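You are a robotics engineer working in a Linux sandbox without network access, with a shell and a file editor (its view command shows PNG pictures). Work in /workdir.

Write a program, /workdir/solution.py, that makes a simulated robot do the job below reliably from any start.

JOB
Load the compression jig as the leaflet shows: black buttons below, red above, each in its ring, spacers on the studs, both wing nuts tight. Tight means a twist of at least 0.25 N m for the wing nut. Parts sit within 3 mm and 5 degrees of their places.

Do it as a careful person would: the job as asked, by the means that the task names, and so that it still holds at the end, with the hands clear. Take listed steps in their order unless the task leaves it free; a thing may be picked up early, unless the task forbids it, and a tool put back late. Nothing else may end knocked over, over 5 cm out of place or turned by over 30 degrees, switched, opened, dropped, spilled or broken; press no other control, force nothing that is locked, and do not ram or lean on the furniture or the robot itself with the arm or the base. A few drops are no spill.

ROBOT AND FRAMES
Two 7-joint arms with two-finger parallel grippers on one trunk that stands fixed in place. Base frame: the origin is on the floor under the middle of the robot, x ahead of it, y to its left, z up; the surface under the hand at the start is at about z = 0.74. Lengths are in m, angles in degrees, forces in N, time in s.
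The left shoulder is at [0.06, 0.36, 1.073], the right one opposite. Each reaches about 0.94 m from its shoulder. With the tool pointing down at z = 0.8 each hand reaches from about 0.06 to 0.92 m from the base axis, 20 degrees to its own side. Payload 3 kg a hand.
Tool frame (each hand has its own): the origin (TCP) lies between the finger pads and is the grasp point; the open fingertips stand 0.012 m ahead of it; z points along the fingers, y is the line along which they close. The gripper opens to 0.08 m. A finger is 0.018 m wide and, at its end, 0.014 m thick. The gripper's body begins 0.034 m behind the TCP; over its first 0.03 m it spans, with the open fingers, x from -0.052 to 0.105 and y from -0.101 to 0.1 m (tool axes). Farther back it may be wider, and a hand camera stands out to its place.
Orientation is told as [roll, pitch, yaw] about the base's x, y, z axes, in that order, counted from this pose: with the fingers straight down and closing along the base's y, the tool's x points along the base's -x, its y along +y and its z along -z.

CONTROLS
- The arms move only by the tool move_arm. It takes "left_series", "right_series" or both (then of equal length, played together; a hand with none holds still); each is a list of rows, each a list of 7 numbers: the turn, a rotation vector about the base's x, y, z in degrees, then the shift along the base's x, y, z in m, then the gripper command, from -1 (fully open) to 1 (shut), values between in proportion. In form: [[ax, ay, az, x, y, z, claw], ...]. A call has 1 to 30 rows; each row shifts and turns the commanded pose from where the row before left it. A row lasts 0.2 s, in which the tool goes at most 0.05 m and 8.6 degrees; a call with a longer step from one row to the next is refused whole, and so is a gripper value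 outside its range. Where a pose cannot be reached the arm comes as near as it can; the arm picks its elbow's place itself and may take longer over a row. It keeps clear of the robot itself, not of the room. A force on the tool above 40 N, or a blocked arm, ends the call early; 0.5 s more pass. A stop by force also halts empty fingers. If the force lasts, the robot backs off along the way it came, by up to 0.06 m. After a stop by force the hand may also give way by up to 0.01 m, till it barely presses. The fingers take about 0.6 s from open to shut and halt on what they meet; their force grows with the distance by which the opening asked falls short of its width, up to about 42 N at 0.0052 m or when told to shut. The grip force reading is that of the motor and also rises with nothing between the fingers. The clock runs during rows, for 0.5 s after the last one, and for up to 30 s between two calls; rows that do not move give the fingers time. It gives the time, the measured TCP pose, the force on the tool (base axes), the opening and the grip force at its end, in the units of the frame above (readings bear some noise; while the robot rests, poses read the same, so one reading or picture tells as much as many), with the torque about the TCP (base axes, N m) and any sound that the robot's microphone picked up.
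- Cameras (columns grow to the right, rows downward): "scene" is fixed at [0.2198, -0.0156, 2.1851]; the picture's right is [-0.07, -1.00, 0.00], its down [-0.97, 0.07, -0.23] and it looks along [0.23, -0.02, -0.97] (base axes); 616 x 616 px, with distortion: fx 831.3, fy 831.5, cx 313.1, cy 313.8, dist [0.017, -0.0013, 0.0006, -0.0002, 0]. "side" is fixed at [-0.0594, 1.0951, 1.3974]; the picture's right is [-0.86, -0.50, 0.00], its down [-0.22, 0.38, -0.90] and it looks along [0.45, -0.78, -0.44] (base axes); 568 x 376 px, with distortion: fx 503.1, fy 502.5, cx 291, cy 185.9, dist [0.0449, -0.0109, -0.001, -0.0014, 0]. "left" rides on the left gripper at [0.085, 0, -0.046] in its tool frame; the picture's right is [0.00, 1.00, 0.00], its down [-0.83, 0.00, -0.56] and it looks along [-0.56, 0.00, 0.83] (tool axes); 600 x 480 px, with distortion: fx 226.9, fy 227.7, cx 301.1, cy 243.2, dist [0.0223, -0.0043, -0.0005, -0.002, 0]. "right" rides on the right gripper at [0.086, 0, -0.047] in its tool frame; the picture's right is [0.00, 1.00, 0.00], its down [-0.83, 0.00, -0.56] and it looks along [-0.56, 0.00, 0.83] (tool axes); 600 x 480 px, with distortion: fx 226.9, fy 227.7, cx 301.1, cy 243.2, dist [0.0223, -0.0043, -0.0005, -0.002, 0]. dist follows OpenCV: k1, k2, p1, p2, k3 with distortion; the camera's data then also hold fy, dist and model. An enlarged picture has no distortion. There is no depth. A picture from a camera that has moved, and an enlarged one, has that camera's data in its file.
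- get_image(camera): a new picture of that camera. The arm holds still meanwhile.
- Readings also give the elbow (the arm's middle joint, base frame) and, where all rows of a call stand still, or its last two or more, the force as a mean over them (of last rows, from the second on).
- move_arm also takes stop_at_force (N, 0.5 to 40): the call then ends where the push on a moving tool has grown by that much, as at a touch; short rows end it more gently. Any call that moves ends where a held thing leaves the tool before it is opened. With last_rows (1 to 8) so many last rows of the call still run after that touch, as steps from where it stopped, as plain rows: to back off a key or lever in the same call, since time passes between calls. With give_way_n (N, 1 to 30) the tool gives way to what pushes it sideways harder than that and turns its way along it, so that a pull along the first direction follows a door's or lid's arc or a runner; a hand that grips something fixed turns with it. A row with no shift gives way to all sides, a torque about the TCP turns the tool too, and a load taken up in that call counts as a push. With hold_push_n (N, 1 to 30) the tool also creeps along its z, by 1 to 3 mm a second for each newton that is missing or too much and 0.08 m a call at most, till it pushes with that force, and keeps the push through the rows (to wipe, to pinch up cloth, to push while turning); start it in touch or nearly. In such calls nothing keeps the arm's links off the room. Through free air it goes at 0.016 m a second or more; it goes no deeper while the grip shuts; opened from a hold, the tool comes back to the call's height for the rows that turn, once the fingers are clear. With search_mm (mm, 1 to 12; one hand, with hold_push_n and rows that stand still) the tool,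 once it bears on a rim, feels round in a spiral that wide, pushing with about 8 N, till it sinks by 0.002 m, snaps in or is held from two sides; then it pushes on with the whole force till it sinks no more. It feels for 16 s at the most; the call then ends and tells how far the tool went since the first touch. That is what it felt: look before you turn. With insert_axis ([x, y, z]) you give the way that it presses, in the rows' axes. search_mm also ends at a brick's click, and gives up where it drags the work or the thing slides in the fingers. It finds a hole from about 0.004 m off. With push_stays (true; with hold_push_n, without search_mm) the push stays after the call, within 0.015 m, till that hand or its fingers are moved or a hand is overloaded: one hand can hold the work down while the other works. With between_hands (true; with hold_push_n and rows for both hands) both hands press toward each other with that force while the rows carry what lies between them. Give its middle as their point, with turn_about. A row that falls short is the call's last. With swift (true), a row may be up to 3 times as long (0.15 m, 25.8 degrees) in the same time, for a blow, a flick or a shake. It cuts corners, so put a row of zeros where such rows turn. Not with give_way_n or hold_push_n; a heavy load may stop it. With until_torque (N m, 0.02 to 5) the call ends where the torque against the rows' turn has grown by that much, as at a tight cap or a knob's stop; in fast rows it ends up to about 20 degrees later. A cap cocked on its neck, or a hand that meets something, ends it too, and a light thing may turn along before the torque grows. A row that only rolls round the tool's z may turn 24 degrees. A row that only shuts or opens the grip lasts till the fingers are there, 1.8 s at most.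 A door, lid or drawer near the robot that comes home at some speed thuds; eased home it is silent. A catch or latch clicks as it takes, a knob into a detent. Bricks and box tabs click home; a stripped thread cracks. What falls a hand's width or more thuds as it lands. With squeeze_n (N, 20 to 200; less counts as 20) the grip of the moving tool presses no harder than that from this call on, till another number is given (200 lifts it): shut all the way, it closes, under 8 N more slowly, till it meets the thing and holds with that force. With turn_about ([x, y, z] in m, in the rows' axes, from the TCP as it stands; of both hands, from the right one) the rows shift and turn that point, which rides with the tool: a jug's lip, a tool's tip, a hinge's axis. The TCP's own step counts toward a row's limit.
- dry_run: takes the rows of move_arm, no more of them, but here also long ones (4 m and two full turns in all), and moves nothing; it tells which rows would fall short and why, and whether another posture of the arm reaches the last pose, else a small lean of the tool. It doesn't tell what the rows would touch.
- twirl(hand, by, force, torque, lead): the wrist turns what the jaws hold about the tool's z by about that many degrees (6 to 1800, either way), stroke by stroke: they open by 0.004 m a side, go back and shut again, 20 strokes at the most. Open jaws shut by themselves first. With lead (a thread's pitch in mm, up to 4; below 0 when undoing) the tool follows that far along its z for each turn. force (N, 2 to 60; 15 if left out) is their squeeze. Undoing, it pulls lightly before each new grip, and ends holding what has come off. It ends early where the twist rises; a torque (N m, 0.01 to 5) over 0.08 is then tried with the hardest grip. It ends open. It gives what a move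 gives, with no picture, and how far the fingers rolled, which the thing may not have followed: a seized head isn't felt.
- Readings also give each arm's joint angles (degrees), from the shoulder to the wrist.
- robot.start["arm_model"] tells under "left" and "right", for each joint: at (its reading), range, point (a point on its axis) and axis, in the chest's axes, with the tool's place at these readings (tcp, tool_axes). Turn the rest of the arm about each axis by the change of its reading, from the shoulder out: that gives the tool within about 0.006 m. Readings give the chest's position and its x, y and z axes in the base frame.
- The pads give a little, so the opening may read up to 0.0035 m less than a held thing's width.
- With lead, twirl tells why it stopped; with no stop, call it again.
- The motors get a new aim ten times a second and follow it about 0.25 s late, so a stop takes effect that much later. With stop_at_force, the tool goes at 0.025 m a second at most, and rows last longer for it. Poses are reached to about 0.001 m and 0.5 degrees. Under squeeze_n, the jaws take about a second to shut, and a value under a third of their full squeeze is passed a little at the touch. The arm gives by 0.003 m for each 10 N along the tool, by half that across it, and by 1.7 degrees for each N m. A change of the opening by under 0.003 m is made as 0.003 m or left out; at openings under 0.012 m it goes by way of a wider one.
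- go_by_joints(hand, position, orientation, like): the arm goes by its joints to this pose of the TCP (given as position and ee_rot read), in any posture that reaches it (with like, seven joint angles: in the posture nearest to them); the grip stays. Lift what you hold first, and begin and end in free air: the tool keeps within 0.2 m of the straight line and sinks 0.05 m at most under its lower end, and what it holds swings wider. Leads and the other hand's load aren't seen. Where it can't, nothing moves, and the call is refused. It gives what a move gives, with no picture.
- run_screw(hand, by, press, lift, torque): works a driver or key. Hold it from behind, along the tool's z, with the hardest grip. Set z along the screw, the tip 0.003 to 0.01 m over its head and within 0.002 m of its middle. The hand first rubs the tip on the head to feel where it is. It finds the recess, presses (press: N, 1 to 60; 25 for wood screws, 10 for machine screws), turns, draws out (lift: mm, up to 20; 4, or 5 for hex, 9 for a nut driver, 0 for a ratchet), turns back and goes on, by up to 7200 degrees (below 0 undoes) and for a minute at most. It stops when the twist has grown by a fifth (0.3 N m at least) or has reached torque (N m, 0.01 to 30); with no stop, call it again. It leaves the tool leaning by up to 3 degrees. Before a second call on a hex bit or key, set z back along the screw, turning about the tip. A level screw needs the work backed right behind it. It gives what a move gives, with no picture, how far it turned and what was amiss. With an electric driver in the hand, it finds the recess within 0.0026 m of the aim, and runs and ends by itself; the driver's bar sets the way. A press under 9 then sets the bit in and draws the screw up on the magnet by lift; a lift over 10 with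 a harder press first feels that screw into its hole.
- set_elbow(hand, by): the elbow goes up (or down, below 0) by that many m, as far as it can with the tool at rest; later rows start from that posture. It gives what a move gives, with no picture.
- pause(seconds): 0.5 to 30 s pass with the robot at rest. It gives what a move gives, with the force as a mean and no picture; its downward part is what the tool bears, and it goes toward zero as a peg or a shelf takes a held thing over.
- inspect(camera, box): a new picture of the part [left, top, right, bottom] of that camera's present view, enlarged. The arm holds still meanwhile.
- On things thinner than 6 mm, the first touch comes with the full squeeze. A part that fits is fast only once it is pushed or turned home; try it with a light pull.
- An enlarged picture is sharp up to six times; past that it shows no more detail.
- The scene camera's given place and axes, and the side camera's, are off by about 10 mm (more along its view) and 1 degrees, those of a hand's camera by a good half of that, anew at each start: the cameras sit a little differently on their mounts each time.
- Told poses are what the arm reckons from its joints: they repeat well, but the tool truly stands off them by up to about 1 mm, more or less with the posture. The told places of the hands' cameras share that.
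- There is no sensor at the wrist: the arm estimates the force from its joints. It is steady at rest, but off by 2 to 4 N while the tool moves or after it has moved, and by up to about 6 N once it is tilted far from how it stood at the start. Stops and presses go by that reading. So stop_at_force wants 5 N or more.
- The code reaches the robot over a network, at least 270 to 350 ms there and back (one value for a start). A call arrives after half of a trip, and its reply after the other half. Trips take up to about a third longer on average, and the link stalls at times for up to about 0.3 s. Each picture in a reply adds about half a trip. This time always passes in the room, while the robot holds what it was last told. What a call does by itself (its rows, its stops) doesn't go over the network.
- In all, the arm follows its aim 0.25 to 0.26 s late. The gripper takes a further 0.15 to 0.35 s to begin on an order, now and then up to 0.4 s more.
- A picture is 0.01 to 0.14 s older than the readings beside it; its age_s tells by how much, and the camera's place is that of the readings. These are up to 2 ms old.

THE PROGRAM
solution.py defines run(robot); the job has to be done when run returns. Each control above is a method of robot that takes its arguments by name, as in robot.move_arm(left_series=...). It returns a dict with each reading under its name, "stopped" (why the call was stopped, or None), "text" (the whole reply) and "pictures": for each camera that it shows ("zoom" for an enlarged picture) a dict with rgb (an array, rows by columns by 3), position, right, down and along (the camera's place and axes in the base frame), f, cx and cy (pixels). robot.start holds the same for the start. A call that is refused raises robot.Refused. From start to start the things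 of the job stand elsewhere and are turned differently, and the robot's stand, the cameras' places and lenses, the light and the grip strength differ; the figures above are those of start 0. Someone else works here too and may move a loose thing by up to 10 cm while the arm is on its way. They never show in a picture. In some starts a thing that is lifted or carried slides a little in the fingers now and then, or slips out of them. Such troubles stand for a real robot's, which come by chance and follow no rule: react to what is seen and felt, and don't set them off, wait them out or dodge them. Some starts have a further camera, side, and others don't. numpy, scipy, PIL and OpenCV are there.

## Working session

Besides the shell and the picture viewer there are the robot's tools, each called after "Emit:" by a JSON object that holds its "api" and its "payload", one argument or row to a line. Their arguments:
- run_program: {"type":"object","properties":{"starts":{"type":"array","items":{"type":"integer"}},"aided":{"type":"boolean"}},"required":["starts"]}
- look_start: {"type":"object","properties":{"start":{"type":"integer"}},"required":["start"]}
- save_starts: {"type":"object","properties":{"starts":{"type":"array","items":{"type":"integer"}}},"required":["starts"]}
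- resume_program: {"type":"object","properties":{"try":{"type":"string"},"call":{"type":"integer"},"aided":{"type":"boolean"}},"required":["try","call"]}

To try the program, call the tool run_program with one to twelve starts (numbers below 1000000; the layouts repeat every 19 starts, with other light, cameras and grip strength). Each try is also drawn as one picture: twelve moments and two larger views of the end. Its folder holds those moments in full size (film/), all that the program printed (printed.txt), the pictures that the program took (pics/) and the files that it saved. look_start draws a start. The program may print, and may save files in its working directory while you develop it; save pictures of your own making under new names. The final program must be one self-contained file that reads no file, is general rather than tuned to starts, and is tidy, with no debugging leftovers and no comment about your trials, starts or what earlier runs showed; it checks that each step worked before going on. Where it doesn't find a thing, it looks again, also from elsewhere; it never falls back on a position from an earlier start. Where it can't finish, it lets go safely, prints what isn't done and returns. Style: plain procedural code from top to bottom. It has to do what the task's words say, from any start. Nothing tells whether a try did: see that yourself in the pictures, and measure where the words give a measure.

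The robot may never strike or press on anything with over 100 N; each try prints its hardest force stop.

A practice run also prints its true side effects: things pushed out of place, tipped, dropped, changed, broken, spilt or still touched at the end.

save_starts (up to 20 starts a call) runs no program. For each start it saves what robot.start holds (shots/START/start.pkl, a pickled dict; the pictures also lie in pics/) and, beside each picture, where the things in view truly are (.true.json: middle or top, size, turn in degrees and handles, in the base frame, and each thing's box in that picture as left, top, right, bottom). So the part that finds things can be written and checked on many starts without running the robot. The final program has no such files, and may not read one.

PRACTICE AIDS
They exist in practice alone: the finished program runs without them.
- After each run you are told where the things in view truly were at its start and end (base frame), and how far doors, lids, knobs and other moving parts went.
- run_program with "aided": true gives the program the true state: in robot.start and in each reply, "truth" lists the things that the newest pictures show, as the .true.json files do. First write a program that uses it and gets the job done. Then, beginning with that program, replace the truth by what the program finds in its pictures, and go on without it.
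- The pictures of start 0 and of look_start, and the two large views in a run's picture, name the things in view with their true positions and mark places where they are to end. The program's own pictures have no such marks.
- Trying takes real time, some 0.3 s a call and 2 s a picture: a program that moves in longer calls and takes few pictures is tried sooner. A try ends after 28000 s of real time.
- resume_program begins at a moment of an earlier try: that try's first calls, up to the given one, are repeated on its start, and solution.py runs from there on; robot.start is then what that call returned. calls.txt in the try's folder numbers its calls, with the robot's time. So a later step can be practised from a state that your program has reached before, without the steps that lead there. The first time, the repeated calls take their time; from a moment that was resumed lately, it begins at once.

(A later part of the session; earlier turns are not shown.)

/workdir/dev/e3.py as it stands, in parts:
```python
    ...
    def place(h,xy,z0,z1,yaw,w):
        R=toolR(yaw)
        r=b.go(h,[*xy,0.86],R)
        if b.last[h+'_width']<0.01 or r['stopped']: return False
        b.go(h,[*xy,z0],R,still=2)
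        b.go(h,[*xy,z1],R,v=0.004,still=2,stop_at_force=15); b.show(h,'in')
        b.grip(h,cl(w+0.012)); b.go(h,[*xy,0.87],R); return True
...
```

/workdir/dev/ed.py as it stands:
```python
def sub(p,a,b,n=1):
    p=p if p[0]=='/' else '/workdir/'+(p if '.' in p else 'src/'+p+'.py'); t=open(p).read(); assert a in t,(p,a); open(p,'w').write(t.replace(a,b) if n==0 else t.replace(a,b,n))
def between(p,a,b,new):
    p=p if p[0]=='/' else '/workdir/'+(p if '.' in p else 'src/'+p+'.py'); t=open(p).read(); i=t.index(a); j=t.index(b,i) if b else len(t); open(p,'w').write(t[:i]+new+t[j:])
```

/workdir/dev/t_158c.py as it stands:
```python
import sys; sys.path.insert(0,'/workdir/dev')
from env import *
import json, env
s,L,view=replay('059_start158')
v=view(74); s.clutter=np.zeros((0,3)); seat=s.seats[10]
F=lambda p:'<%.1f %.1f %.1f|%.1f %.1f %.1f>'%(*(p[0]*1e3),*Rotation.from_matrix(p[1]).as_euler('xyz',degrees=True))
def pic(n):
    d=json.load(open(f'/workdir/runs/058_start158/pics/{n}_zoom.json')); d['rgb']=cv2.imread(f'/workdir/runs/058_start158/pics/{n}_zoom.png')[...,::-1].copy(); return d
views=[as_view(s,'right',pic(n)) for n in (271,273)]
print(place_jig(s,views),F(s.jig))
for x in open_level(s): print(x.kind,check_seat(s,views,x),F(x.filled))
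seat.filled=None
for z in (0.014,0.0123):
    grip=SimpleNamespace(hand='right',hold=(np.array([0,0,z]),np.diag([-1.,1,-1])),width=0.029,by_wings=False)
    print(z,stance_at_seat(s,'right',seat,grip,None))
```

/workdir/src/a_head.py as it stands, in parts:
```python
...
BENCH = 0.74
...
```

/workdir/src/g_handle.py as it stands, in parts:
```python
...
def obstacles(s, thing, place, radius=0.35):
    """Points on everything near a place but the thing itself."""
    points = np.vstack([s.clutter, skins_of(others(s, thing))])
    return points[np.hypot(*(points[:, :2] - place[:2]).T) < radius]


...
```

```bash
cd /workdir && grep -n "def obstacles" -A 50 src/*.py | head -120; cat dev/endcheck.py
```

```text
src/g_handle.py:6:def obstacles(s, thing, place, radius=0.35):
src/g_handle.py-7-    """Points on everything near a place but the thing itself."""
src/g_handle.py-8-    points = np.vstack([s.clutter, skins_of(others(s, thing))])
src/g_handle.py-9-    return points[np.hypot(*(points[:, :2] - place[:2]).T) < radius]
src/g_handle.py-10-
src/g_handle.py-11-
src/g_handle.py-12-def finger_drop(axes):
src/g_handle.py-13-    """How far the fingers' lowest corner lies under the tool's origin."""
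src/g_handle.py-14-    return 0.012 * abs(axes[2, 2]) + 0.009 * abs(axes[2, 0])
src/g_handle.py-15-
src/g_handle.py-16-
src/g_handle.py-17-def body_drop(axes):
src/g_handle.py-18-    """The same for the hand's body."""
src/g_handle.py-19-    return -(hand_boxes(0.0)[:5] * axes[2]).min(1).sum(1).min()
src/g_handle.py-20-
src/g_handle.py-21-
src/g_handle.py-22-def clearance(s, hand, stance, opening, points):
src/g_handle.py-23-    """The least distance from the hand and wrist to the points, and from all but the fingers to the bench."""
src/g_handle.py-24-    position, axes = tool_pose(stance)
src/g_handle.py-25-    boxes, local = hand_boxes(opening), ((points - position) @ axes)[:, None]
src/g_handle.py-26-    gaps = np.maximum(np.maximum(boxes[:, 0] - local, local - boxes[:, 1]), 0)
src/g_handle.py-27-    wrist, axis = wrist_of(stance, s.shoulder[hand] + 0.25 * UP)
src/g_handle.py-28-    balls = wrist + np.vstack([np.outer([-0.08, -0.04, 0, 0.04, 0.08], axis), 0.1 * (s.shoulder[hand] - wrist)])
src/g_handle.py-29-    past_wrist = np.linalg.norm(points[:, None] - balls, axis=2).min(initial=balls[:, 2].min() - BENCH) - 0.064
src/g_handle.py-30-    return min(np.sqrt((gaps ** 2).sum(2).min(initial=1)), position[2] - body_drop(axes) - BENCH, past_wrist)
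src/g_handle.py-31-
src/g_handle.py-32-
src/g_handle.py-33-def crowding(gap):
src/g_handle.py-34-    return 3 * ramp(gap, 0.012, 0.002) + ramp(gap, 0.03, 0.012) * 0.3
src/g_handle.py-35-
src/g_handle.py-36-
src/g_handle.py-37-def grips(kind, pose):
src/g_handle.py-38-    """The ways to take a part between the pads, each with a cost. Off-centre grips serve in tight places;
src/g_handle.py-39-    a nut that lies on its side is taken by the tips of its wings, with the fingers square if one tip is at the bench."""
src/g_handle.py-40-    bottom = spot(pose, SHAPES[kind].skin)[:, 2].min()
src/g_handle.py-41-    angles = (0, 180) if kind in PLATES else (0, 180, 20, -20, 160, 200, 90, 270) if kind == "nut" else range(0, 360, 15)
src/g_handle.py-42-    rolls, shifts = ((0, 4, -4, 8, -8), (0, 0.015, -0.015, 0.03, -0.03)) if kind in PLATES else ([0], (0, 0.0045, -0.0045))
src/g_handle.py-43-    for angle, tilt, roll, shift in product(angles, (0, 10, -10, 20, -20, 27, -27, 33, 38, 43, 48), rolls, shifts):
src/g_handle.py-44-        by_wings = kind == "nut" and angle % 180 == 90
src/g_handle.py-45-        line = pose[1] @ towards(angle + 90)
src/g_handle.py-46-        slope = np.degrees(np.arcsin(line[2]))
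src/g_handle.py-47-        axes = turn([0, 0, heading(line) - 90]) @ turn([0 if by_wings else slope + roll, 0, 0]) @ turn([0, tilt, 0]) @ FINGERS_DOWN
src/g_handle.py-48-        middle = spot(pose, UP * (0.014 if by_wings else 0.006 if kind == "nut" else HEIGHT[kind] / 2))
src/g_handle.py-49-        middle = middle + shift * (pose[1][:, 0] if kind in PLATES else towards(heading(line) + 90))
src/g_handle.py-50-        width = 0.041 if by_wings else WIDTH[kind]
src/g_handle.py-51-        floor = (BENCH if kind in PLATES else bottom) + 0.002 + abs(axes[2, 1]) * (width / 2 + 0.02)
src/g_handle.py-52-        rise = max(floor + finger_drop(axes) - middle[2], finger_drop(axes) - 0.007 if kind in PLATES else 0)
src/g_handle.py-53-        if abs(slope) > 27 or rise > finger_drop(axes) + 0.0005 or (by_wings and abs(slope) > 10 and tilt):
src/g_handle.py-54-            continue
src/g_handle.py-55-        upward = np.cross(axes[:, 1], towards(heading(line) + 90))
src/g_handle.py-56-        stance = stance_for((middle + upward * rise / upward[2], axes))
# lines: start  jig x y yaw | then x y z of the 14 parts in the reply's order (mm)
import sys,numpy as np
K='sp sp bk bk bk mid sp sp rd rd rd top nut nut'.split()
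for line in sys.stdin:
    v=[float(x) for x in line.replace('|',' ').split()]
    if not v: continue
    st,j,yaw,P=int(v[0]),np.array(v[1:3]),np.radians(v[3]),np.array(v[4:]).reshape(14,3)
    R=np.array([[np.cos(yaw),-np.sin(yaw)],[np.sin(yaw),np.cos(yaw)]]); out=[];used=set()
    for k,p in zip(K,P):
        q=np.r_[(p[:2]-j)@R,p[2]]
        opts={'sp':[(x,0,z) for x in(-66.5,66.5) for z in(762.7,782.7)],'bk':[(x,0,764) for x in(-35,0,35)],'rd':[(x,0,784) for x in(-35,0,35)],'mid':[(0,0,774)],'top':[(0,0,794)],'nut':[(x,0,808.7) for x in(-66.5,66.5)]}[k]
        o=min(opts,key=lambda o:np.linalg.norm(q-o)); used.add((k,o)); out.append(np.linalg.norm(q-o))
    print(st,'seats',len(used),'worst %.1f (%s)'%(max(out),K[int(np.argmax(out))]),' '.join('%.1f'%x for x in out))
```

```bash
cd /workdir && python3 - <<'E'
import sys; sys.path.insert(0,'/workdir/dev')
from ed import sub
sub('g_handle','''    """The best stance that puts a held part on its seat, or None."""
''','''    """The best stance that puts a held part on its seat, or None. The deck around the seat counts as level with it."""
''')
sub('g_handle','''    points = obstacles(s, thing, goal[0], 0.14)
''','''    points, deck = obstacles(s, thing, goal[0], 0.14), BENCH + seat.place[2]
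    points[(points[:, 2] > deck) & (points[:, 2] < deck + 0.003), 2] = deck
''')
E
python3 dev/build.py dev; python3 dev/t_158c.py; grep -n "def seats\|def make_seats\|place=" src/*.py | head; grep -n "s.jig *=" src/*.py; cat dev/build.py
```

```text
1781 lines
True <548.0 -56.9 740.0|0.0 0.0 103.6>
middle True <0.5 0.6 31.1|-0.2 -0.1 0.0>
spacer True <-67.1 1.3 38.3|0.1 0.3 0.0>
spacer True <66.5 -0.1 38.6|-0.2 -0.5 0.0>
red False <-0.8 1.6 38.8|-0.7 0.1 -0.0>
red True <-35.5 1.4 38.6|-0.7 0.4 -0.0>
red False <33.0 1.2 38.8|-0.6 -0.2 0.0>
0.014 [  0.5397  -0.0229   0.7925   0.       0.     103.6429]
0.0123 [  0.5397  -0.0229   0.792    0.       0.     103.6429]
src/i_run.py:12:    return [SimpleNamespace(kind=kind, place=np.array([x, 0.0, z]), filled=None, run_down=False) for kind, x, z in seats]
src/f_look.py:119:        s.jig = ringed["jig"]
src/f_look.py:139:    s.jig = upright(*pose[0][:2], BENCH, heading(pose[1][:, 0]))
import sys,glob
t=''.join(open(f).read() for f in sorted(glob.glob('/workdir/src/[a-y]_*.py')))
for a in sys.argv[1:]: t+=open('/workdir/dev/%s.py'%('debug' if a=='dev' else a)).read()
compile(t,'solution.py','exec'); open('/workdir/solution.py','w').write(t); print(t.count('\n'),'lines')
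```

```bash
cd /workdir && python3 dev/build.py && cp solution.py dev/final_060.py && grep -n "truth\|open(\|imwrite\|pickle" solution.py; python3 -m pyflakes solution.py 2>/dev/null | head
```

```text
1681 lines
```

Emit:
{"api": "run_program", "payload": {
  "starts": [166,167,168,169,170,171,172,173,174,175,176,177]
}}

```text
start 166: the program ran to its end; ended at 4496 s after 2136 calls; force stops 0; side effects: none; picture: runs/060_start166/film.png
truly, at the start (base frame, m): compression jig middle [0.609, -0.181, 0.776], turned -178.0 degrees; spacer ring middle [0.86, 0.183, 0.745], turned 82.0 degrees; spacer ring middle [0.758, -0.024, 0.745], turned -60.0 degrees; rubber button middle [0.601, -0.332, 0.746], turned -145.0 degrees; rubber button middle [0.736, -0.253, 0.746], turned -166.0 degrees; rubber button middle [0.857, -0.1, 0.746], turned 172.0 degrees; middle plate middle [0.652, 0.136, 0.758], turned -92.0 degrees; spacer ring middle [0.493, 0.124, 0.745], turned 44.0 degrees; spacer ring middle [0.807, 0.357, 0.745], turned 6.0 degrees; rubber button middle [0.836, 0.107, 0.746], turned -112.0 degrees; rubber button middle [0.67, -0.385, 0.746], turned 42.0 degrees; rubber button middle [0.693, -0.044, 0.746], turned -177.0 degrees; top plate middle [0.732, 0.134, 0.758], turned -92.0 degrees; wing nut middle [0.753, -0.307, 0.75], turned 157.0 degrees; wing nut middle [0.672, -0.313, 0.75], turned 61.0 degrees; plate rest middle [0.692, 0.135, 0.747], turned -92.0 degrees
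truly, at the end (base frame, m): compression jig middle [0.6, -0.195, 0.776], turned 178.0 degrees; spacer ring middle [0.534, -0.193, 0.783], turned -137.0 degrees; spacer ring middle [0.534, -0.193, 0.763], turned -107.0 degrees; rubber button middle [0.566, -0.194, 0.764], turned 85.0 degrees; rubber button middle [0.6, -0.196, 0.764], turned 163.0 degrees; rubber button middle [0.636, -0.196, 0.764], turned 126.0 degrees; middle plate middle [0.601, -0.195, 0.774], turned -2.0 degrees; spacer ring middle [0.667, -0.197, 0.763], turned -1.0 degrees; spacer ring middle [0.667, -0.197, 0.783], turned -15.0 degrees; rubber button middle [0.6, -0.195, 0.784], turned 168.0 degrees; rubber button middle [0.635, -0.196, 0.784], turned 48.0 degrees; rubber button middle [0.566, -0.194, 0.784], turned 97.0 degrees; top plate middle [0.601, -0.195, 0.794], turned -2.0 degrees; wing nut middle [0.667, -0.197, 0.809], turned -74.0 degrees; wing nut middle [0.533, -0.193, 0.809], turned -109.0 degrees
The jig is loaded and both wing nuts are tight.

start 167: the program ran to its end; ended at 1280 s after 602 calls; force stops 0; side effects: none; picture: runs/060_start167/film.png
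truly, at the start (base frame, m): compression jig middle [0.718, 0.0, 0.776], turned -90.0 degrees; spacer ring middle [0.635, -0.067, 0.745], turned 58.0 degrees; spacer ring middle [0.724, 0.388, 0.745], turned 139.0 degrees; rubber button middle [0.692, -0.214, 0.746], turned 111.0 degrees; rubber button middle [0.549, -0.282, 0.746], turned 29.0 degrees; rubber button middle [0.536, -0.362, 0.746], turned 81.0 degrees; middle plate middle [0.772, 0.23, 0.758], turned -66.0 degrees; spacer ring middle [0.639, 0.111, 0.745], turned -120.0 degrees; spacer ring middle [0.656, 0.259, 0.745], turned -95.0 degrees; rubber button middle [0.807, -0.075, 0.746], turned -49.0 degrees; rubber button middle [0.635, -0.182, 0.746], turned -54.0 degrees; rubber button middle [0.679, -0.385, 0.746], turned -133.0 degrees; top plate middle [0.846, 0.262, 0.758], turned -66.0 degrees; wing nut middle [0.571, -0.055, 0.75], turned -117.0 degrees; wing nut middle [0.818, -0.192, 0.75], turned -147.0 degrees; plate rest middle [0.809, 0.246, 0.747], turned -66.0 degrees
truly, at the end (base frame, m): compression jig middle [0.718, 0.0, 0.776], turned -90.0 degrees; spacer ring middle [0.719, -0.067, 0.763], turned 119.0 degrees; spacer ring middle [0.718, 0.067, 0.783], turned 109.0 degrees; rubber button middle [0.719, 0.0, 0.764], turned 176.0 degrees; rubber button middle [0.719, -0.035, 0.764], turned 44.0 degrees; rubber button middle [0.718, 0.035, 0.764], turned 126.0 degrees; middle plate middle [0.718, 0.001, 0.774], turned -90.0 degrees; spacer ring middle [0.718, 0.067, 0.763], turned -102.0 degrees; spacer ring middle [0.718, -0.067, 0.783], turned -126.0 degrees; rubber button middle [0.718, 0.0, 0.785], turned -140.0 degrees; rubber button middle [0.718, -0.036, 0.785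], turned -24.0 degrees; rubber button middle [0.718, 0.035, 0.785], turned -88.0 degrees; top plate middle [0.719, 0.001, 0.795], turned -90.0 degrees; wing nut middle [0.769, 0.009, 0.75], turned 84.0 degrees; wing nut middle [0.718, -0.067, 0.812], turned -49.0 degrees
Not done: a part (nut) is not found within reach. Parts not in place: nut. The wing nuts are not tight.

start 168: the program ran to its end; ended at 1068 s after 506 calls; force stops 0; side effects: none; picture: runs/060_start168/film.png
truly, at the start (base frame, m): compression jig middle [0.639, -0.189, 0.776], turned -79.0 degrees; spacer ring middle [0.719, -0.029, 0.745], turned 14.0 degrees; spacer ring middle [0.553, 0.28, 0.745], turned -175.0 degrees; rubber button middle [0.683, -0.4, 0.746], turned 140.0 degrees; rubber button middle [0.414, -0.123, 0.746], turned 34.0 degrees; rubber button middle [0.705, -0.513, 0.746], turned -114.0 degrees; middle plate middle [0.583, 0.096, 0.758], turned -96.0 degrees; spacer ring middle [0.69, 0.239, 0.745], turned 120.0 degrees; spacer ring middle [0.501, 0.097, 0.745], turned 162.0 degrees; rubber button middle [0.739, -0.26, 0.746], turned -54.0 degrees; rubber button middle [0.537, -0.368, 0.746], turned 99.0 degrees; rubber button middle [0.468, -0.138, 0.746], turned -175.0 degrees; top plate middle [0.663, 0.088, 0.758], turned -96.0 degrees; wing nut middle [0.502, -0.453, 0.75], turned -109.0 degrees; wing nut middle [0.66, -0.335, 0.75], turned -14.0 degrees; plate rest middle [0.623, 0.092, 0.747], turned -96.0 degrees
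truly, at the end (base frame, m): compression jig middle [0.637, -0.19, 0.776], turned -82.0 degrees; spacer ring middle [0.647, -0.256, 0.763], turned -8.0 degrees; spacer ring middle [0.628, -0.124, 0.783], turned 163.0 degrees; rubber button middle [0.638, -0.189, 0.764], turned 162.0 degrees; rubber button middle [0.643, -0.224, 0.764], turned -18.0 degrees; rubber button middle [0.633, -0.155, 0.764], turned -47.0 degrees; middle plate middle [0.638, -0.19, 0.774], turned -81.0 degrees; spacer ring middle [0.648, -0.256, 0.783], turned 114.0 degrees; spacer ring middle [0.629, -0.124, 0.763], turned 171.0 degrees; rubber button middle [0.638, -0.19, 0.784], turned 19.0 degrees; rubber button middle [0.643, -0.224, 0.784], turned 153.0 degrees; rubber button middle [0.632, -0.155, 0.784], turned -151.0 degrees; top plate middle [0.638, -0.19, 0.794], turned -82.0 degrees; wing nut middle [0.628, -0.124, 0.809], turned 152.0 degrees; wing nut middle [0.647, -0.256, 0.809], turned -111.0 degrees
The jig is loaded and both wing nuts are tight.

start 169: the program ran to its end; ended at 1245 s after 612 calls; force stops 0; side effects: none; picture: runs/060_start169/film.png
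truly, at the start (base frame, m): compression jig middle [0.622, -0.069, 0.776], turned -23.0 degrees; spacer ring middle [0.806, -0.038, 0.745], turned 169.0 degrees; spacer ring middle [0.549, 0.354, 0.745], turned -82.0 degrees; rubber button middle [0.607, -0.459, 0.746], turned -78.0 degrees; rubber button middle [0.877, -0.059, 0.746], turned 168.0 degrees; rubber button middle [0.713, -0.254, 0.746], turned 113.0 degrees; middle plate middle [0.706, 0.17, 0.758], turned -80.0 degrees; spacer ring middle [0.88, 0.093, 0.745], turned 164.0 degrees; spacer ring middle [0.567, 0.103, 0.745], turned 99.0 degrees; rubber button middle [0.807, -0.304, 0.746], turned 48.0 degrees; rubber button middle [0.772, -0.09, 0.746], turned 162.0 degrees; rubber button middle [0.791, -0.204, 0.746], turned 126.0 degrees; top plate middle [0.785, 0.184, 0.758], turned -80.0 degrees; wing nut middle [0.644, -0.281, 0.75], turned -59.0 degrees; wing nut middle [0.886, -0.258, 0.75], turned 96.0 degrees; plate rest middle [0.746, 0.177, 0.747], turned -80.0 degrees
truly, at the end (base frame, m): compression jig middle [0.625, -0.059, 0.776], turned -33.0 degrees; spacer ring middle [0.681, -0.095, 0.763], turned -165.0 degrees; spacer ring middle [0.569, -0.022, 0.783], turned -107.0 degrees; rubber button middle [0.597, -0.039, 0.764], turned 39.0 degrees; rubber button middle [0.654, -0.078, 0.764], turned 180.0 degrees; rubber button middle [0.625, -0.059, 0.764], turned 155.0 degrees; middle plate middle [0.625, -0.058, 0.774], turned -33.0 degrees; spacer ring middle [0.681, -0.095, 0.783], turned -79.0 degrees; spacer ring middle [0.569, -0.022, 0.763], turned 157.0 degrees; rubber button middle [0.597, -0.039, 0.784], turned 120.0 degrees; rubber button middle [0.625, -0.059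, 0.784], turned -172.0 degrees; rubber button middle [0.655, -0.078, 0.784], turned 152.0 degrees; top plate middle [0.625, -0.058, 0.794], turned -33.0 degrees; wing nut middle [0.681, -0.096, 0.809], turned -68.0 degrees; wing nut middle [0.569, -0.022, 0.809], turned 10.0 degrees
The jig is loaded and both wing nuts are tight.

start 170: the program ran to its end; ended at 1050 s after 501 calls; force stops 0; side effects: none; picture: runs/060_start170/film.png
truly, at the start (base frame, m): compression jig middle [0.552, 0.004, 0.776], turned -14.0 degrees; spacer ring middle [0.388, 0.19, 0.745], turned 163.0 degrees; spacer ring middle [0.6, 0.413, 0.745], turned 5.0 degrees; rubber button middle [0.697, -0.294, 0.746], turned 180.0 degrees; rubber button middle [0.767, -0.246, 0.746], turned 149.0 degrees; rubber button middle [0.593, 0.152, 0.746], turned 180.0 degrees; middle plate middle [0.552, 0.278, 0.758], turned -89.0 degrees; spacer ring middle [0.539, 0.164, 0.745], turned -115.0 degrees; spacer ring middle [0.645, 0.098, 0.745], turned -11.0 degrees; rubber button middle [0.595, 0.106, 0.746], turned -4.0 degrees; rubber button middle [0.387, 0.057, 0.746], turned 26.0 degrees; rubber button middle [0.566, -0.122, 0.746], turned 136.0 degrees; top plate middle [0.632, 0.279, 0.758], turned -89.0 degrees; wing nut middle [0.634, -0.107, 0.75], turned -90.0 degrees; wing nut middle [0.394, -0.245, 0.75], turned -165.0 degrees; plate rest middle [0.592, 0.278, 0.747], turned -89.0 degrees
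truly, at the end (base frame, m): compression jig middle [0.553, 0.006, 0.776], turned -17.0 degrees; spacer ring middle [0.616, -0.013, 0.783], turned 160.0 degrees; spacer ring middle [0.489, 0.027, 0.783], turned 32.0 degrees; rubber button middle [0.519, 0.017, 0.764], turned -62.0 degrees; rubber button middle [0.586, -0.005, 0.764], turned -108.0 degrees; rubber button middle [0.552, 0.008, 0.764], turned -168.0 degrees; middle plate middle [0.553, 0.007, 0.774], turned -17.0 degrees; spacer ring middle [0.489, 0.027, 0.763], turned -88.0 degrees; spacer ring middle [0.617, -0.013, 0.763], turned 2.0 degrees; rubber button middle [0.552, 0.007, 0.784], turned 24.0 degrees; rubber button middle [0.519, 0.017, 0.784], turned 69.0 degrees; rubber button middle [0.587, -0.003, 0.784], turned -167.0 degrees; top plate middle [0.553, 0.007, 0.794], turned -17.0 degrees; wing nut middle [0.617, -0.013, 0.809], turned 31.0 degrees; wing nut middle [0.489, 0.026, 0.809], turned 135.0 degrees
The jig is loaded and both wing nuts are tight.

start 171: the program ran to its end; ended at 1019 s after 489 calls; force stops 0; side effects: none; picture: runs/060_start171/film.png
truly, at the start (base frame, m): compression jig middle [0.568, 0.0, 0.776], turned -90.0 degrees; spacer ring middle [0.652, 0.491, 0.745], turned -90.0 degrees; spacer ring middle [0.471, 0.454, 0.745], turned 112.0 degrees; rubber button middle [0.476, -0.139, 0.746], turned 69.0 degrees; rubber button middle [0.443, 0.035, 0.746], turned 162.0 degrees; rubber button middle [0.564, -0.408, 0.746], turned -111.0 degrees; middle plate middle [0.554, 0.252, 0.758], turned -108.0 degrees; spacer ring middle [0.436, 0.317, 0.745], turned -177.0 degrees; spacer ring middle [0.698, 0.102, 0.745],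 turned -150.0 degrees; rubber button middle [0.705, 0.053, 0.746], turned 174.0 degrees; rubber button middle [0.624, -0.404, 0.746], turned 157.0 degrees; rubber button middle [0.653, -0.019, 0.746], turned 79.0 degrees; top plate middle [0.63, 0.228, 0.758], turned -108.0 degrees; wing nut middle [0.481, -0.205, 0.75], turned -50.0 degrees; wing nut middle [0.655, -0.102, 0.75], turned 50.0 degrees; plate rest middle [0.592, 0.24, 0.747], turned -108.0 degrees
truly, at the end (base frame, m): compression jig middle [0.567, -0.001, 0.776], turned -91.0 degrees; spacer ring middle [0.569, 0.066, 0.783], turned -137.0 degrees; spacer ring middle [0.566, -0.067, 0.783], turned 50.0 degrees; rubber button middle [0.566, -0.035, 0.764], turned 82.0 degrees; rubber button middle [0.567, 0.0, 0.764], turned 176.0 degrees; rubber button middle [0.568, 0.034, 0.764], turned -53.0 degrees; middle plate middle [0.568, -0.001, 0.774], turned -91.0 degrees; spacer ring middle [0.568, 0.066, 0.763], turned 166.0 degrees; spacer ring middle [0.566, -0.067, 0.763], turned -151.0 degrees; rubber button middle [0.567, -0.035, 0.784], turned 127.0 degrees; rubber button middle [0.568, 0.035, 0.784], turned -159.0 degrees; rubber button middle [0.568, 0.0, 0.784], turned 3.0 degrees; top plate middle [0.568, 0.0, 0.794], turned -91.0 degrees; wing nut middle [0.569, 0.066, 0.809], turned 166.0 degrees; wing nut middle [0.566, -0.068, 0.809], turned -103.0 degrees
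The jig is loaded and both wing nuts are tight.

start 172: the program ran to its end; ended at 1279 s after 610 calls; force stops 0; side effects: none; picture: runs/060_start172/film.png
truly, at the start (base frame, m): compression jig middle [0.642, 0.038, 0.776], turned -1.0 degrees; spacer ring middle [0.768, 0.348, 0.745], turned 55.0 degrees; spacer ring middle [0.685, 0.293, 0.745], turned -141.0 degrees; rubber button middle [0.735, -0.187, 0.746], turned 22.0 degrees; rubber button middle [0.712, -0.131, 0.746], turned 56.0 degrees; rubber button middle [0.724, -0.464, 0.746], turned -52.0 degrees; middle plate middle [0.768, 0.211, 0.758], turned -106.0 degrees; spacer ring middle [0.878, 0.436, 0.745], turned 120.0 degrees; spacer ring middle [0.612, 0.355, 0.745], turned -124.0 degrees; rubber button middle [0.64, -0.278, 0.746], turned -111.0 degrees; rubber button middle [0.768, -0.097, 0.746], turned -54.0 degrees; rubber button middle [0.859, 0.055, 0.746], turned -73.0 degrees; top plate middle [0.844, 0.189, 0.758], turned -106.0 degrees; wing nut middle [0.84, -0.333, 0.75], turned 64.0 degrees; wing nut middle [0.834, -0.106, 0.75], turned -15.0 degrees; plate rest middle [0.806, 0.2, 0.747], turned -106.0 degrees
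truly, at the end (base frame, m): compression jig middle [0.64, 0.036, 0.776], turned -4.0 degrees; spacer ring middle [0.707, 0.031, 0.763], turned 37.0 degrees; spacer ring middle [0.574, 0.04, 0.763], turned -176.0 degrees; rubber button middle [0.606, 0.038, 0.764], turned -42.0 degrees; rubber button middle [0.64, 0.035, 0.764], turned 7.0 degrees; rubber button middle [0.676, 0.033, 0.764], turned -85.0 degrees; middle plate middle [0.64, 0.035, 0.774], turned -4.0 degrees; spacer ring middle [0.707, 0.03, 0.783], turned 70.0 degrees; spacer ring middle [0.574, 0.041, 0.783], turned -22.0 degrees; rubber button middle [0.676, 0.033, 0.784], turned -173.0 degrees; rubber button middle [0.641, 0.036, 0.784], turned -104.0 degrees; rubber button middle [0.607, 0.038, 0.784], turned -76.0 degrees; top plate middle [0.64, 0.035, 0.794], turned -3.0 degrees; wing nut middle [0.707, 0.031, 0.809], turned 164.0 degrees; wing nut middle [0.573, 0.04, 0.809], turned -69.0 degrees
The jig is loaded and both wing nuts are tight.

start 173: the program ran to its end; ended at 1054 s after 508 calls; force stops 0; side effects: none; picture: runs/060_start173/film.png
truly, at the start (base frame, m): compression jig middle [0.6, 0.024, 0.776], turned 179.0 degrees; spacer ring middle [0.619, 0.257, 0.745], turned 99.0 degrees; spacer ring middle [0.741, 0.394, 0.745], turned 64.0 degrees; rubber button middle [0.701, -0.394, 0.746], turned -57.0 degrees; rubber button middle [0.509, -0.088, 0.746], turned 81.0 degrees; rubber button middle [0.777, 0.023, 0.746], turned -170.0 degrees; middle plate middle [0.719, 0.207, 0.758], turned -94.0 degrees; spacer ring middle [0.883, 0.13, 0.745], turned 17.0 degrees; spacer ring middle [0.659, 0.34, 0.745], turned 154.0 degrees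; rubber button middle [0.623, 0.176, 0.746], turned -143.0 degrees; rubber button middle [0.592, -0.085, 0.746], turned -84.0 degrees; rubber button middle [0.533, -0.379, 0.746], turned 23.0 degrees; top plate middle [0.799, 0.201, 0.758], turned -94.0 degrees; wing nut middle [0.733, -0.123, 0.75], turned -170.0 degrees; wing nut middle [0.84, -0.225, 0.75], turned -159.0 degrees; plate rest middle [0.759, 0.204, 0.747], turned -94.0 degrees
truly, at the end (base frame, m): compression jig middle [0.597, 0.02, 0.776], turned 175.0 degrees; spacer ring middle [0.664, 0.014, 0.763], turned 78.0 degrees; spacer ring middle [0.531, 0.026, 0.783], turned 27.0 degrees; rubber button middle [0.563, 0.024, 0.764], turned -106.0 degrees; rubber button middle [0.597, 0.02, 0.764], turned 150.0 degrees; rubber button middle [0.631, 0.017, 0.764], turned -173.0 degrees; middle plate middle [0.597, 0.021, 0.774], turned -5.0 degrees; spacer ring middle [0.663, 0.014, 0.783], turned 57.0 degrees; spacer ring middle [0.531, 0.025, 0.763], turned 118.0 degrees; rubber button middle [0.632, 0.017, 0.784], turned 122.0 degrees; rubber button middle [0.598, 0.02, 0.784], turned -164.0 degrees; rubber button middle [0.563, 0.023, 0.784], turned 18.0 degrees; top plate middle [0.598, 0.02, 0.794], turned -5.0 degrees; wing nut middle [0.664, 0.014, 0.809], turned 107.0 degrees; wing nut middle [0.53, 0.025, 0.809], turned 1.0 degrees
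The jig is loaded and both wing nuts are tight.

start 174: the program ran to its end; ended at 1226 s after 618 calls; force stops 0; side effects: none; picture: runs/060_start174/film.png
truly, at the start (base frame, m): compression jig middle [0.505, -0.008, 0.776], turned 10.0 degrees; spacer ring middle [0.688, 0.057, 0.745], turned 95.0 degrees; spacer ring middle [0.652, 0.431, 0.745], turned -94.0 degrees; rubber button middle [0.485, 0.087, 0.746], turned -164.0 degrees; rubber button middle [0.538, -0.341, 0.746], turned 172.0 degrees; rubber button middle [0.376, -0.159, 0.746], turned -152.0 degrees; middle plate middle [0.548, 0.183, 0.758], turned -89.0 degrees; spacer ring middle [0.396, 0.386, 0.745], turned -49.0 degrees; spacer ring middle [0.492, 0.349, 0.745], turned -35.0 degrees; rubber button middle [0.607, -0.163, 0.746], turned -5.0 degrees; rubber button middle [0.602, -0.385, 0.746], turned -102.0 degrees; rubber button middle [0.519, -0.487, 0.746], turned 159.0 degrees; top plate middle [0.628, 0.185, 0.758], turned -89.0 degrees; wing nut middle [0.671, -0.176, 0.75], turned 0.0 degrees; wing nut middle [0.496, -0.171, 0.75], turned -128.0 degrees; plate rest middle [0.588, 0.184, 0.747], turned -89.0 degrees
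truly, at the end (base frame, m): compression jig middle [0.502, -0.012, 0.776], turned 8.0 degrees; spacer ring middle [0.436, -0.021, 0.763], turned 102.0 degrees; spacer ring middle [0.568, -0.004, 0.783], turned -55.0 degrees; rubber button middle [0.502, -0.012, 0.764], turned -166.0 degrees; rubber button middle [0.536, -0.008, 0.764], turned 164.0 degrees; rubber button middle [0.467, -0.017, 0.764], turned 65.0 degrees; middle plate middle [0.503, -0.013, 0.774], turned -172.0 degrees; spacer ring middle [0.436, -0.021, 0.783], turned 172.0 degrees; spacer ring middle [0.568, -0.004, 0.763], turned -100.0 degrees; rubber button middle [0.502, -0.012, 0.784], turned -58.0 degrees; rubber button middle [0.467, -0.017, 0.784], turned -129.0 degrees; rubber button middle [0.536, -0.007, 0.784], turned 136.0 degrees; top plate middle [0.501, -0.012, 0.794], turned -172.0 degrees; wing nut middle [0.568, -0.004, 0.809], turned -157.0 degrees; wing nut middle [0.435, -0.021, 0.809], turned -135.0 degrees
The jig is loaded and both wing nuts are tight.

start 175: the program ran to its end; ended at 2708 s after 1267 calls; force stops 0; side effects: none; picture: runs/060_start175/film.png
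truly, at the start (base frame, m): compression jig middle [0.518, 0.0, 0.776], turned -90.0 degrees; spacer ring middle [0.603, 0.417, 0.745], turned -44.0 degrees; spacer ring middle [0.65, 0.332, 0.745], turned 156.0 degrees; rubber button middle [0.587, -0.215, 0.746], turned -1.0 degrees; rubber button middle [0.397, -0.364, 0.746], turned -14.0 degrees; rubber button middle [0.658, 0.011, 0.746], turned -37.0 degrees; middle plate middle [0.466, 0.279, 0.758], turned -114.0 degrees; spacer ring middle [0.653, 0.404, 0.745], turned -12.0 degrees; spacer ring middle [0.411, 0.027, 0.745], turned 107.0 degrees; rubber button middle [0.45, -0.104, 0.746], turned -104.0 degrees; rubber button middle [0.584, -0.378, 0.746], turned -173.0 degrees; rubber button middle [0.404, -0.299, 0.746], turned 51.0 degrees; top plate middle [0.539, 0.247, 0.758], turned -114.0 degrees; wing nut middle [0.628, -0.271, 0.75], turned -62.0 degrees; wing nut middle [0.385, -0.048, 0.75], turned 88.0 degrees; plate rest middle [0.502, 0.263, 0.747], turned -114.0 degrees
truly, at the end (base frame, m): compression jig middle [0.511, -0.004, 0.776], turned -86.0 degrees; spacer ring middle [0.507, 0.063, 0.783], turned 137.0 degrees; spacer ring middle [0.507, 0.063, 0.763], turned 77.0 degrees; rubber button middle [0.513, -0.039, 0.764], turned 3.0 degrees; rubber button middle [0.508, 0.031, 0.764], turned 35.0 degrees; rubber button middle [0.511, -0.004, 0.764], turned -93.0 degrees; middle plate middle [0.512, -0.004, 0.774], turned -86.0 degrees; spacer ring middle [0.515, -0.07, 0.783], turned -42.0 degrees; spacer ring middle [0.515, -0.071, 0.763], turned 125.0 degrees; rubber button middle [0.513, -0.038, 0.784], turned -159.0 degrees; rubber button middle [0.512, -0.003, 0.784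], turned -122.0 degrees; rubber button middle [0.509, 0.031, 0.784], turned 85.0 degrees; top plate middle [0.512, -0.003, 0.794], turned -86.0 degrees; wing nut middle [0.515, -0.071, 0.809], turned 81.0 degrees; wing nut middle [0.506, 0.063, 0.809], turned -50.0 degrees
The jig is loaded and both wing nuts are tight.

start 176: the program ran to its end; ended at 1006 s after 490 calls; force stops 0; side effects: none; picture: runs/060_start176/film.png
truly, at the start (base frame, m): compression jig middle [0.567, 0.012, 0.776], turned -85.0 degrees; spacer ring middle [0.573, 0.381, 0.745], turned 123.0 degrees; spacer ring middle [0.658, 0.051, 0.745], turned 43.0 degrees; rubber button middle [0.675, -0.017, 0.746], turned 15.0 degrees; rubber button middle [0.72, -0.267, 0.746], turned -166.0 degrees; rubber button middle [0.681, -0.143, 0.746], turned -29.0 degrees; middle plate middle [0.708, 0.232, 0.758], turned -105.0 degrees; spacer ring middle [0.787, 0.346, 0.745], turned -51.0 degrees; spacer ring middle [0.579, 0.331, 0.745], turned -43.0 degrees; rubber button middle [0.731, 0.014, 0.746], turned -114.0 degrees; rubber button middle [0.739, -0.199, 0.746], turned -104.0 degrees; rubber button middle [0.659, -0.228, 0.746], turned -133.0 degrees; top plate middle [0.786, 0.211, 0.758], turned -105.0 degrees; wing nut middle [0.848, -0.131, 0.75], turned -153.0 degrees; wing nut middle [0.477, -0.161, 0.75], turned 51.0 degrees; plate rest middle [0.747, 0.221, 0.747], turned -105.0 degrees
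truly, at the end (base frame, m): compression jig middle [0.569, 0.012, 0.776], turned -83.0 degrees; spacer ring middle [0.576, -0.055, 0.783], turned 84.0 degrees; spacer ring middle [0.576, -0.055, 0.763], turned 34.0 degrees; rubber button middle [0.569, 0.012, 0.764], turned 65.0 degrees; rubber button middle [0.565, 0.046, 0.764], turned -174.0 degrees; rubber button middle [0.574, -0.023, 0.764], turned -38.0 degrees; middle plate middle [0.569, 0.012, 0.774], turned -83.0 degrees; spacer ring middle [0.561, 0.078, 0.783], turned -74.0 degrees; spacer ring middle [0.561, 0.078, 0.763], turned -67.0 degrees; rubber button middle [0.569, 0.012, 0.784], turned -122.0 degrees; rubber button middle [0.565, 0.048, 0.784], turned -67.0 degrees; rubber button middle [0.574, -0.023, 0.784], turned -110.0 degrees; top plate middle [0.57, 0.012, 0.795], turned -83.0 degrees; wing nut middle [0.561, 0.078, 0.809], turned -110.0 degrees; wing nut middle [0.576, -0.055, 0.809], turned -159.0 degrees
The jig is loaded and both wing nuts are tight.

start 177: the program ran to its end; ended at 1085 s after 525 calls; force stops 0; side effects: none; picture: runs/060_start177/film.png
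truly, at the start (base frame, m): compression jig middle [0.547, -0.058, 0.776], turned -77.0 degrees; spacer ring middle [0.726, 0.055, 0.745], turned 59.0 degrees; spacer ring middle [0.464, 0.053, 0.745], turned -180.0 degrees; rubber button middle [0.633, -0.167, 0.746], turned 6.0 degrees; rubber button middle [0.624, -0.355, 0.746], turned -89.0 degrees; rubber button middle [0.354, -0.198, 0.746], turned -15.0 degrees; middle plate middle [0.552, 0.173, 0.758], turned -91.0 degrees; spacer ring middle [0.434, 0.261, 0.745], turned 40.0 degrees; spacer ring middle [0.759, 0.216, 0.745], turned 26.0 degrees; rubber button middle [0.444, -0.352, 0.746], turned -73.0 degrees; rubber button middle [0.481, -0.262, 0.746], turned -82.0 degrees; rubber button middle [0.577, -0.392, 0.746], turned 180.0 degrees; top plate middle [0.632, 0.172, 0.758], turned -91.0 degrees; wing nut middle [0.57, -0.331, 0.75], turned -137.0 degrees; wing nut middle [0.582, -0.249, 0.75], turned 91.0 degrees; plate rest middle [0.592, 0.172, 0.747], turned -91.0 degrees
truly, at the end (base frame, m): compression jig middle [0.546, -0.059, 0.776], turned -78.0 degrees; spacer ring middle [0.532, 0.007, 0.763], turned 100.0 degrees; spacer ring middle [0.56, -0.124, 0.763], turned 147.0 degrees; rubber button middle [0.545, -0.058, 0.764], turned -27.0 degrees; rubber button middle [0.539, -0.024, 0.764], turned -2.0 degrees; rubber button middle [0.553, -0.093, 0.764], turned -3.0 degrees; middle plate middle [0.547, -0.059, 0.774], turned -78.0 degrees; spacer ring middle [0.533, 0.007, 0.783], turned 22.0 degrees; spacer ring middle [0.559, -0.124, 0.783], turned -7.0 degrees; rubber button middle [0.553, -0.093, 0.784], turned -17.0 degrees; rubber button middle [0.546, -0.06, 0.784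], turned -55.0 degrees; rubber button middle [0.539, -0.025, 0.784], turned -153.0 degrees; top plate middle [0.546, -0.059, 0.794], turned -78.0 degrees; wing nut middle [0.532, 0.007, 0.809], turned 131.0 degrees; wing nut middle [0.559, -0.124, 0.809], turned -125.0 degrees
The jig is loaded and both wing nuts are tight.
```

```bash
cd /workdir && python3 dev/endcheck.py <<'E'
166 600 -195 178| 534 -193 783 534 -193 763 566 -194 764 600 -196 764 636 -196 764 601 -195 774 667 -197 763 667 -197 783 600 -195 784 635 -196 784 566 -194 784 601 -195 794 667 -197 809 533 -193 809
168 637 -190 -82| 647 -256 763 628 -124 783 638 -189 764 643 -224 764 633 -155 764 638 -190 774 648 -256 783 629 -124 763 638 -190 784 643 -224 784 632 -155 784 638 -190 794 628 -124 809 647 -256 809
169 625 -59 -33| 681 -95 763 569 -22 783 597 -39 764 654 -78 764 625 -59 764 625 -58 774 681 -95 783 569 -22 763 597 -39 784 625 -59 784 655 -78 784 625 -58 794 681 -96 809 569 -22 809
170 553 6 -17| 616 -13 783 489 27 783 519 17 764 586 -5 764 552 8 764 553 7 774 489 27 763 617 -13 763 552 7 784 519 17 784 587 -3 784 553 7 794 617 -13 809 489 26 809
171 567 -1 -91| 569 66 783 566 -67 783 566 -35 764 567 0 764 568 34 764 568 -1 774 568 66 763 566 -67 763 567 -35 784 568 35 784 568 0 784 568 0 794 569 66 809 566 -68 809
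172 640 36 -4| 707 31 763 574 40 763 606 38 764 640 35 764 676 33 764 640 35 774 707 30 783 574 41 783 676 33 784 641 36 784 607 38 784 640 35 794 707 31 809 573 40 809
173 597 20 175| 664 14 763 531 26 783 563 24 764 597 20 764 631 17 764 597 21 774 663 14 783 531 25 763 632 17 784 598 20 784 563 23 784 598 20 794 664 14 809 530 25 809
174 502 -12 8| 436 -21 763 568 -4 783 502 -12 764 536 -8 764 467 -17 764 503 -13 774 436 -21 783 568 -4 763 502 -12 784 467 -17 784 536 -7 784 501 -12 794 568 -4 809 435 -21 809
175 511 -4 -86| 507 63 783 507 63 763 513 -39 764 508 31 764 511 -4 764 512 -4 774 515 -70 783 515 -71 763 513 -38 784 512 -3 784 509 31 784 512 -3 794 515 -71 809 506 63 809
176 569 12 -83| 576 -55 783 576 -55 763 569 12 764 565 46 764 574 -23 764 569 12 774 561 78 783 561 78 763 569 12 784 565 48 784 574 -23 784 570 12 795 561 78 809 576 -55 809
177 546 -59 -78| 532 7 763 560 -124 763 545 -58 764 539 -24 764 553 -93 764 547 -59 774 533 7 783 559 -124 783 553 -93 784 546 -60 784 539 -25 784 546 -59 794 532 7 809 559 -124 809
E
ls runs/060_start167; ls runs/060_start167/pics | tail -70 | grep png | tr '\n' ' '; tail -130 runs/060_start167/calls.txt | cut -c1-170
```

```text
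166 seats 14 worst 1.0 (bk) 0.6 0.6 1.0 1.0 1.0 1.0 0.7 0.7 0.0 0.2 1.0 1.0 0.7 0.7
168 seats 14 worst 1.8 (sp) 0.8 0.4 1.4 1.3 0.9 1.0 1.8 1.3 1.0 1.3 0.4 1.0 0.4 0.8
169 seats 14 worst 1.6 (bk) 0.4 0.9 1.6 0.4 0.0 1.0 0.4 0.9 1.6 0.0 0.6 1.0 0.9 0.9
170 seats 14 worst 2.2 (bk) 0.8 1.6 0.9 0.9 2.2 1.0 1.6 0.7 1.4 0.9 1.3 1.0 0.7 0.8
171 seats 14 worst 1.4 (rd) 1.0 0.6 1.1 1.0 0.4 1.0 0.6 0.6 1.2 1.1 1.4 1.4 1.0 0.6
172 seats 14 worst 2.0 (rd) 0.8 0.8 1.0 1.0 1.2 1.0 1.5 0.6 1.2 1.0 2.0 1.0 0.8 1.0
173 seats 14 worst 1.3 (bk) 0.8 0.4 1.3 0.0 0.9 1.0 0.4 0.9 0.1 1.0 0.9 1.0 0.8 1.1
174 seats 14 worst 1.4 (mid) 0.4 1.3 0.0 1.1 0.4 1.4 0.4 1.3 0.0 0.4 0.7 1.0 1.3 1.2
175 seats 14 worst 1.4 (rd) 1.0 1.0 0.4 0.6 0.0 1.0 0.8 1.0 1.0 1.4 0.4 1.4 1.0 0.8
176 seats 14 worst 1.5 (sp) 1.5 1.5 0.0 0.8 0.8 0.0 0.3 0.3 0.0 1.3 0.8 1.4 0.3 1.5
177 seats 14 worst 1.4 (bk) 1.0 0.3 1.4 0.8 0.4 1.0 1.3 0.9 0.4 1.0 0.4 0.0 1.0 0.9
calls.txt
film
film.png
pics
printed.txt
solution.py
575_left.png 577_left.png 580_right.png 582_right.png 584_right.png 587_left.png 589_left.png 591_left.png 594_right.png 597_right.png 599_right.png 602_left.png 604_left.png 606_left.png 609_right.png 611_right.png 613_right.png 616_left.png 618_left.png 620_left.png 623_zoom.png 626_right.png 628_right.png 630_right.png 633_left.png 635_left.png 637_left.png 639_zoom.png 641_zoom.png 644_right.png 646_right.png 648_right.png 652_left.png 654_left.png 656_left.png 473 1008.7 s move_arm
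474 1011.0 s move_arm
475 1012.6 s move_arm
476 1015.2 s move_arm
477 1016.9 s move_arm
478 1018.3 s move_arm
479 1022.3 s move_arm
480 1022.7 s inspect
481 1026.3 s move_arm
482 1026.6 s get_image
483 1029.2 s move_arm
484 1029.5 s get_image
485 1032.6 s move_arm
486 1032.9 s get_image
487 1037.1 s move_arm
488 1038.8 s set_elbow
489 1041.7 s move_arm
490 1042.0 s get_image
491 1044.4 s move_arm
492 1044.7 s get_image
493 1047.5 s move_arm
494 1047.9 s get_image
495 1053.2 s move_arm
496 1056.0 s move_arm
497 1056.4 s get_image
498 1058.9 s move_arm
499 1059.3 s get_image
500 1062.1 s move_arm
501 1062.5 s get_image
502 1066.6 s move_arm
503 1070.0 s move_arm
504 1070.3 s get_image
505 1072.9 s move_arm
506 1073.3 s get_image
507 1076.1 s move_arm
508 1076.5 s get_image
509 1081.8 s move_arm
510 1084.7 s move_arm
511 1085.0 s get_image
512 1087.5 s move_arm
513 1087.8 s get_image
514 1090.8 s move_arm
515 1091.1 s get_image
516 1095.3 s move_arm
517 1098.2 s move_arm
518 1098.5 s get_image
519 1100.9 s move_arm
520 1101.3 s get_image
521 1104.1 s move_arm
522 1104.4 s get_image
523 1110.6 s move_arm
524 1113.5 s move_arm
525 1113.8 s get_image
526 1116.2 s move_arm
527 1116.5 s get_image
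528 1119.5 s move_arm
529 1119.9 s get_image
530 1124.1 s move_arm
531 1127.1 s move_arm
532 1127.4 s get_image
533 1129.8 s move_arm
534 1130.2 s get_image
535 1133.1 s move_arm
536 1133.4 s get_image
537 1138.9 s move_arm
538 1142.2 s move_arm
539 1142.5 s get_image
540 1145.0 s move_arm
541 1145.4 s get_image
542 1148.3 s move_arm
543 1148.7 s get_image
544 1153.3 s move_arm
545 1157.0 s move_arm
546 1157.4 s get_image
547 1160.0 s move_arm
548 1160.3 s get_image
549 1163.2 s move_arm
550 1163.5 s get_image
551 1170.0 s move_arm
552 1173.0 s move_arm
553 1173.4 s get_image
554 1175.9 s move_arm
555 1176.2 s get_image
556 1179.0 s move_arm
557 1179.4 s get_image
558 1183.6 s move_arm
559 1187.2 s move_arm
560 1187.5 s get_image
561 1190.1 s move_arm
562 1190.4 s get_image
563 1193.2 s move_arm
564 1193.6 s get_image
565 1199.6 s move_arm
566 1204.3 s move_arm
567 1204.6 s inspect
568 1208.8 s move_arm
569 1209.4 s get_image
570 1211.8 s move_arm
571 1212.2 s get_image
572 1215.0 s move_arm
573 1215.3 s get_image
574 1219.7 s move_arm
575 1222.8 s move_arm
576 1223.1 s get_image
577 1225.7 s move_arm
578 1226.0 s get_image
579 1229.0 s move_arm
580 1229.4 s get_image
581 1234.8 s move_arm
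582 1235.2 s inspect
583 1237.5 s move_arm
584 1237.8 s inspect
585 1246.3 s move_arm
586 1249.5 s move_arm
587 1249.8 s get_image
588 1252.4 s move_arm
589 1252.8 s get_image
590 1255.6 s move_arm
591 1255.9 s get_image
592 1260.3 s move_arm
593 1263.4 s move_arm
594 1264.9 s set_elbow
595 1265.2 s get_image
596 1268.3 s move_arm
597 1268.7 s get_image
598 1271.5 s move_arm
599 1271.8 s get_image
600 1274.5 s move_arm
601 1276.0 s move_arm
602 1280.3 s move_arm
```

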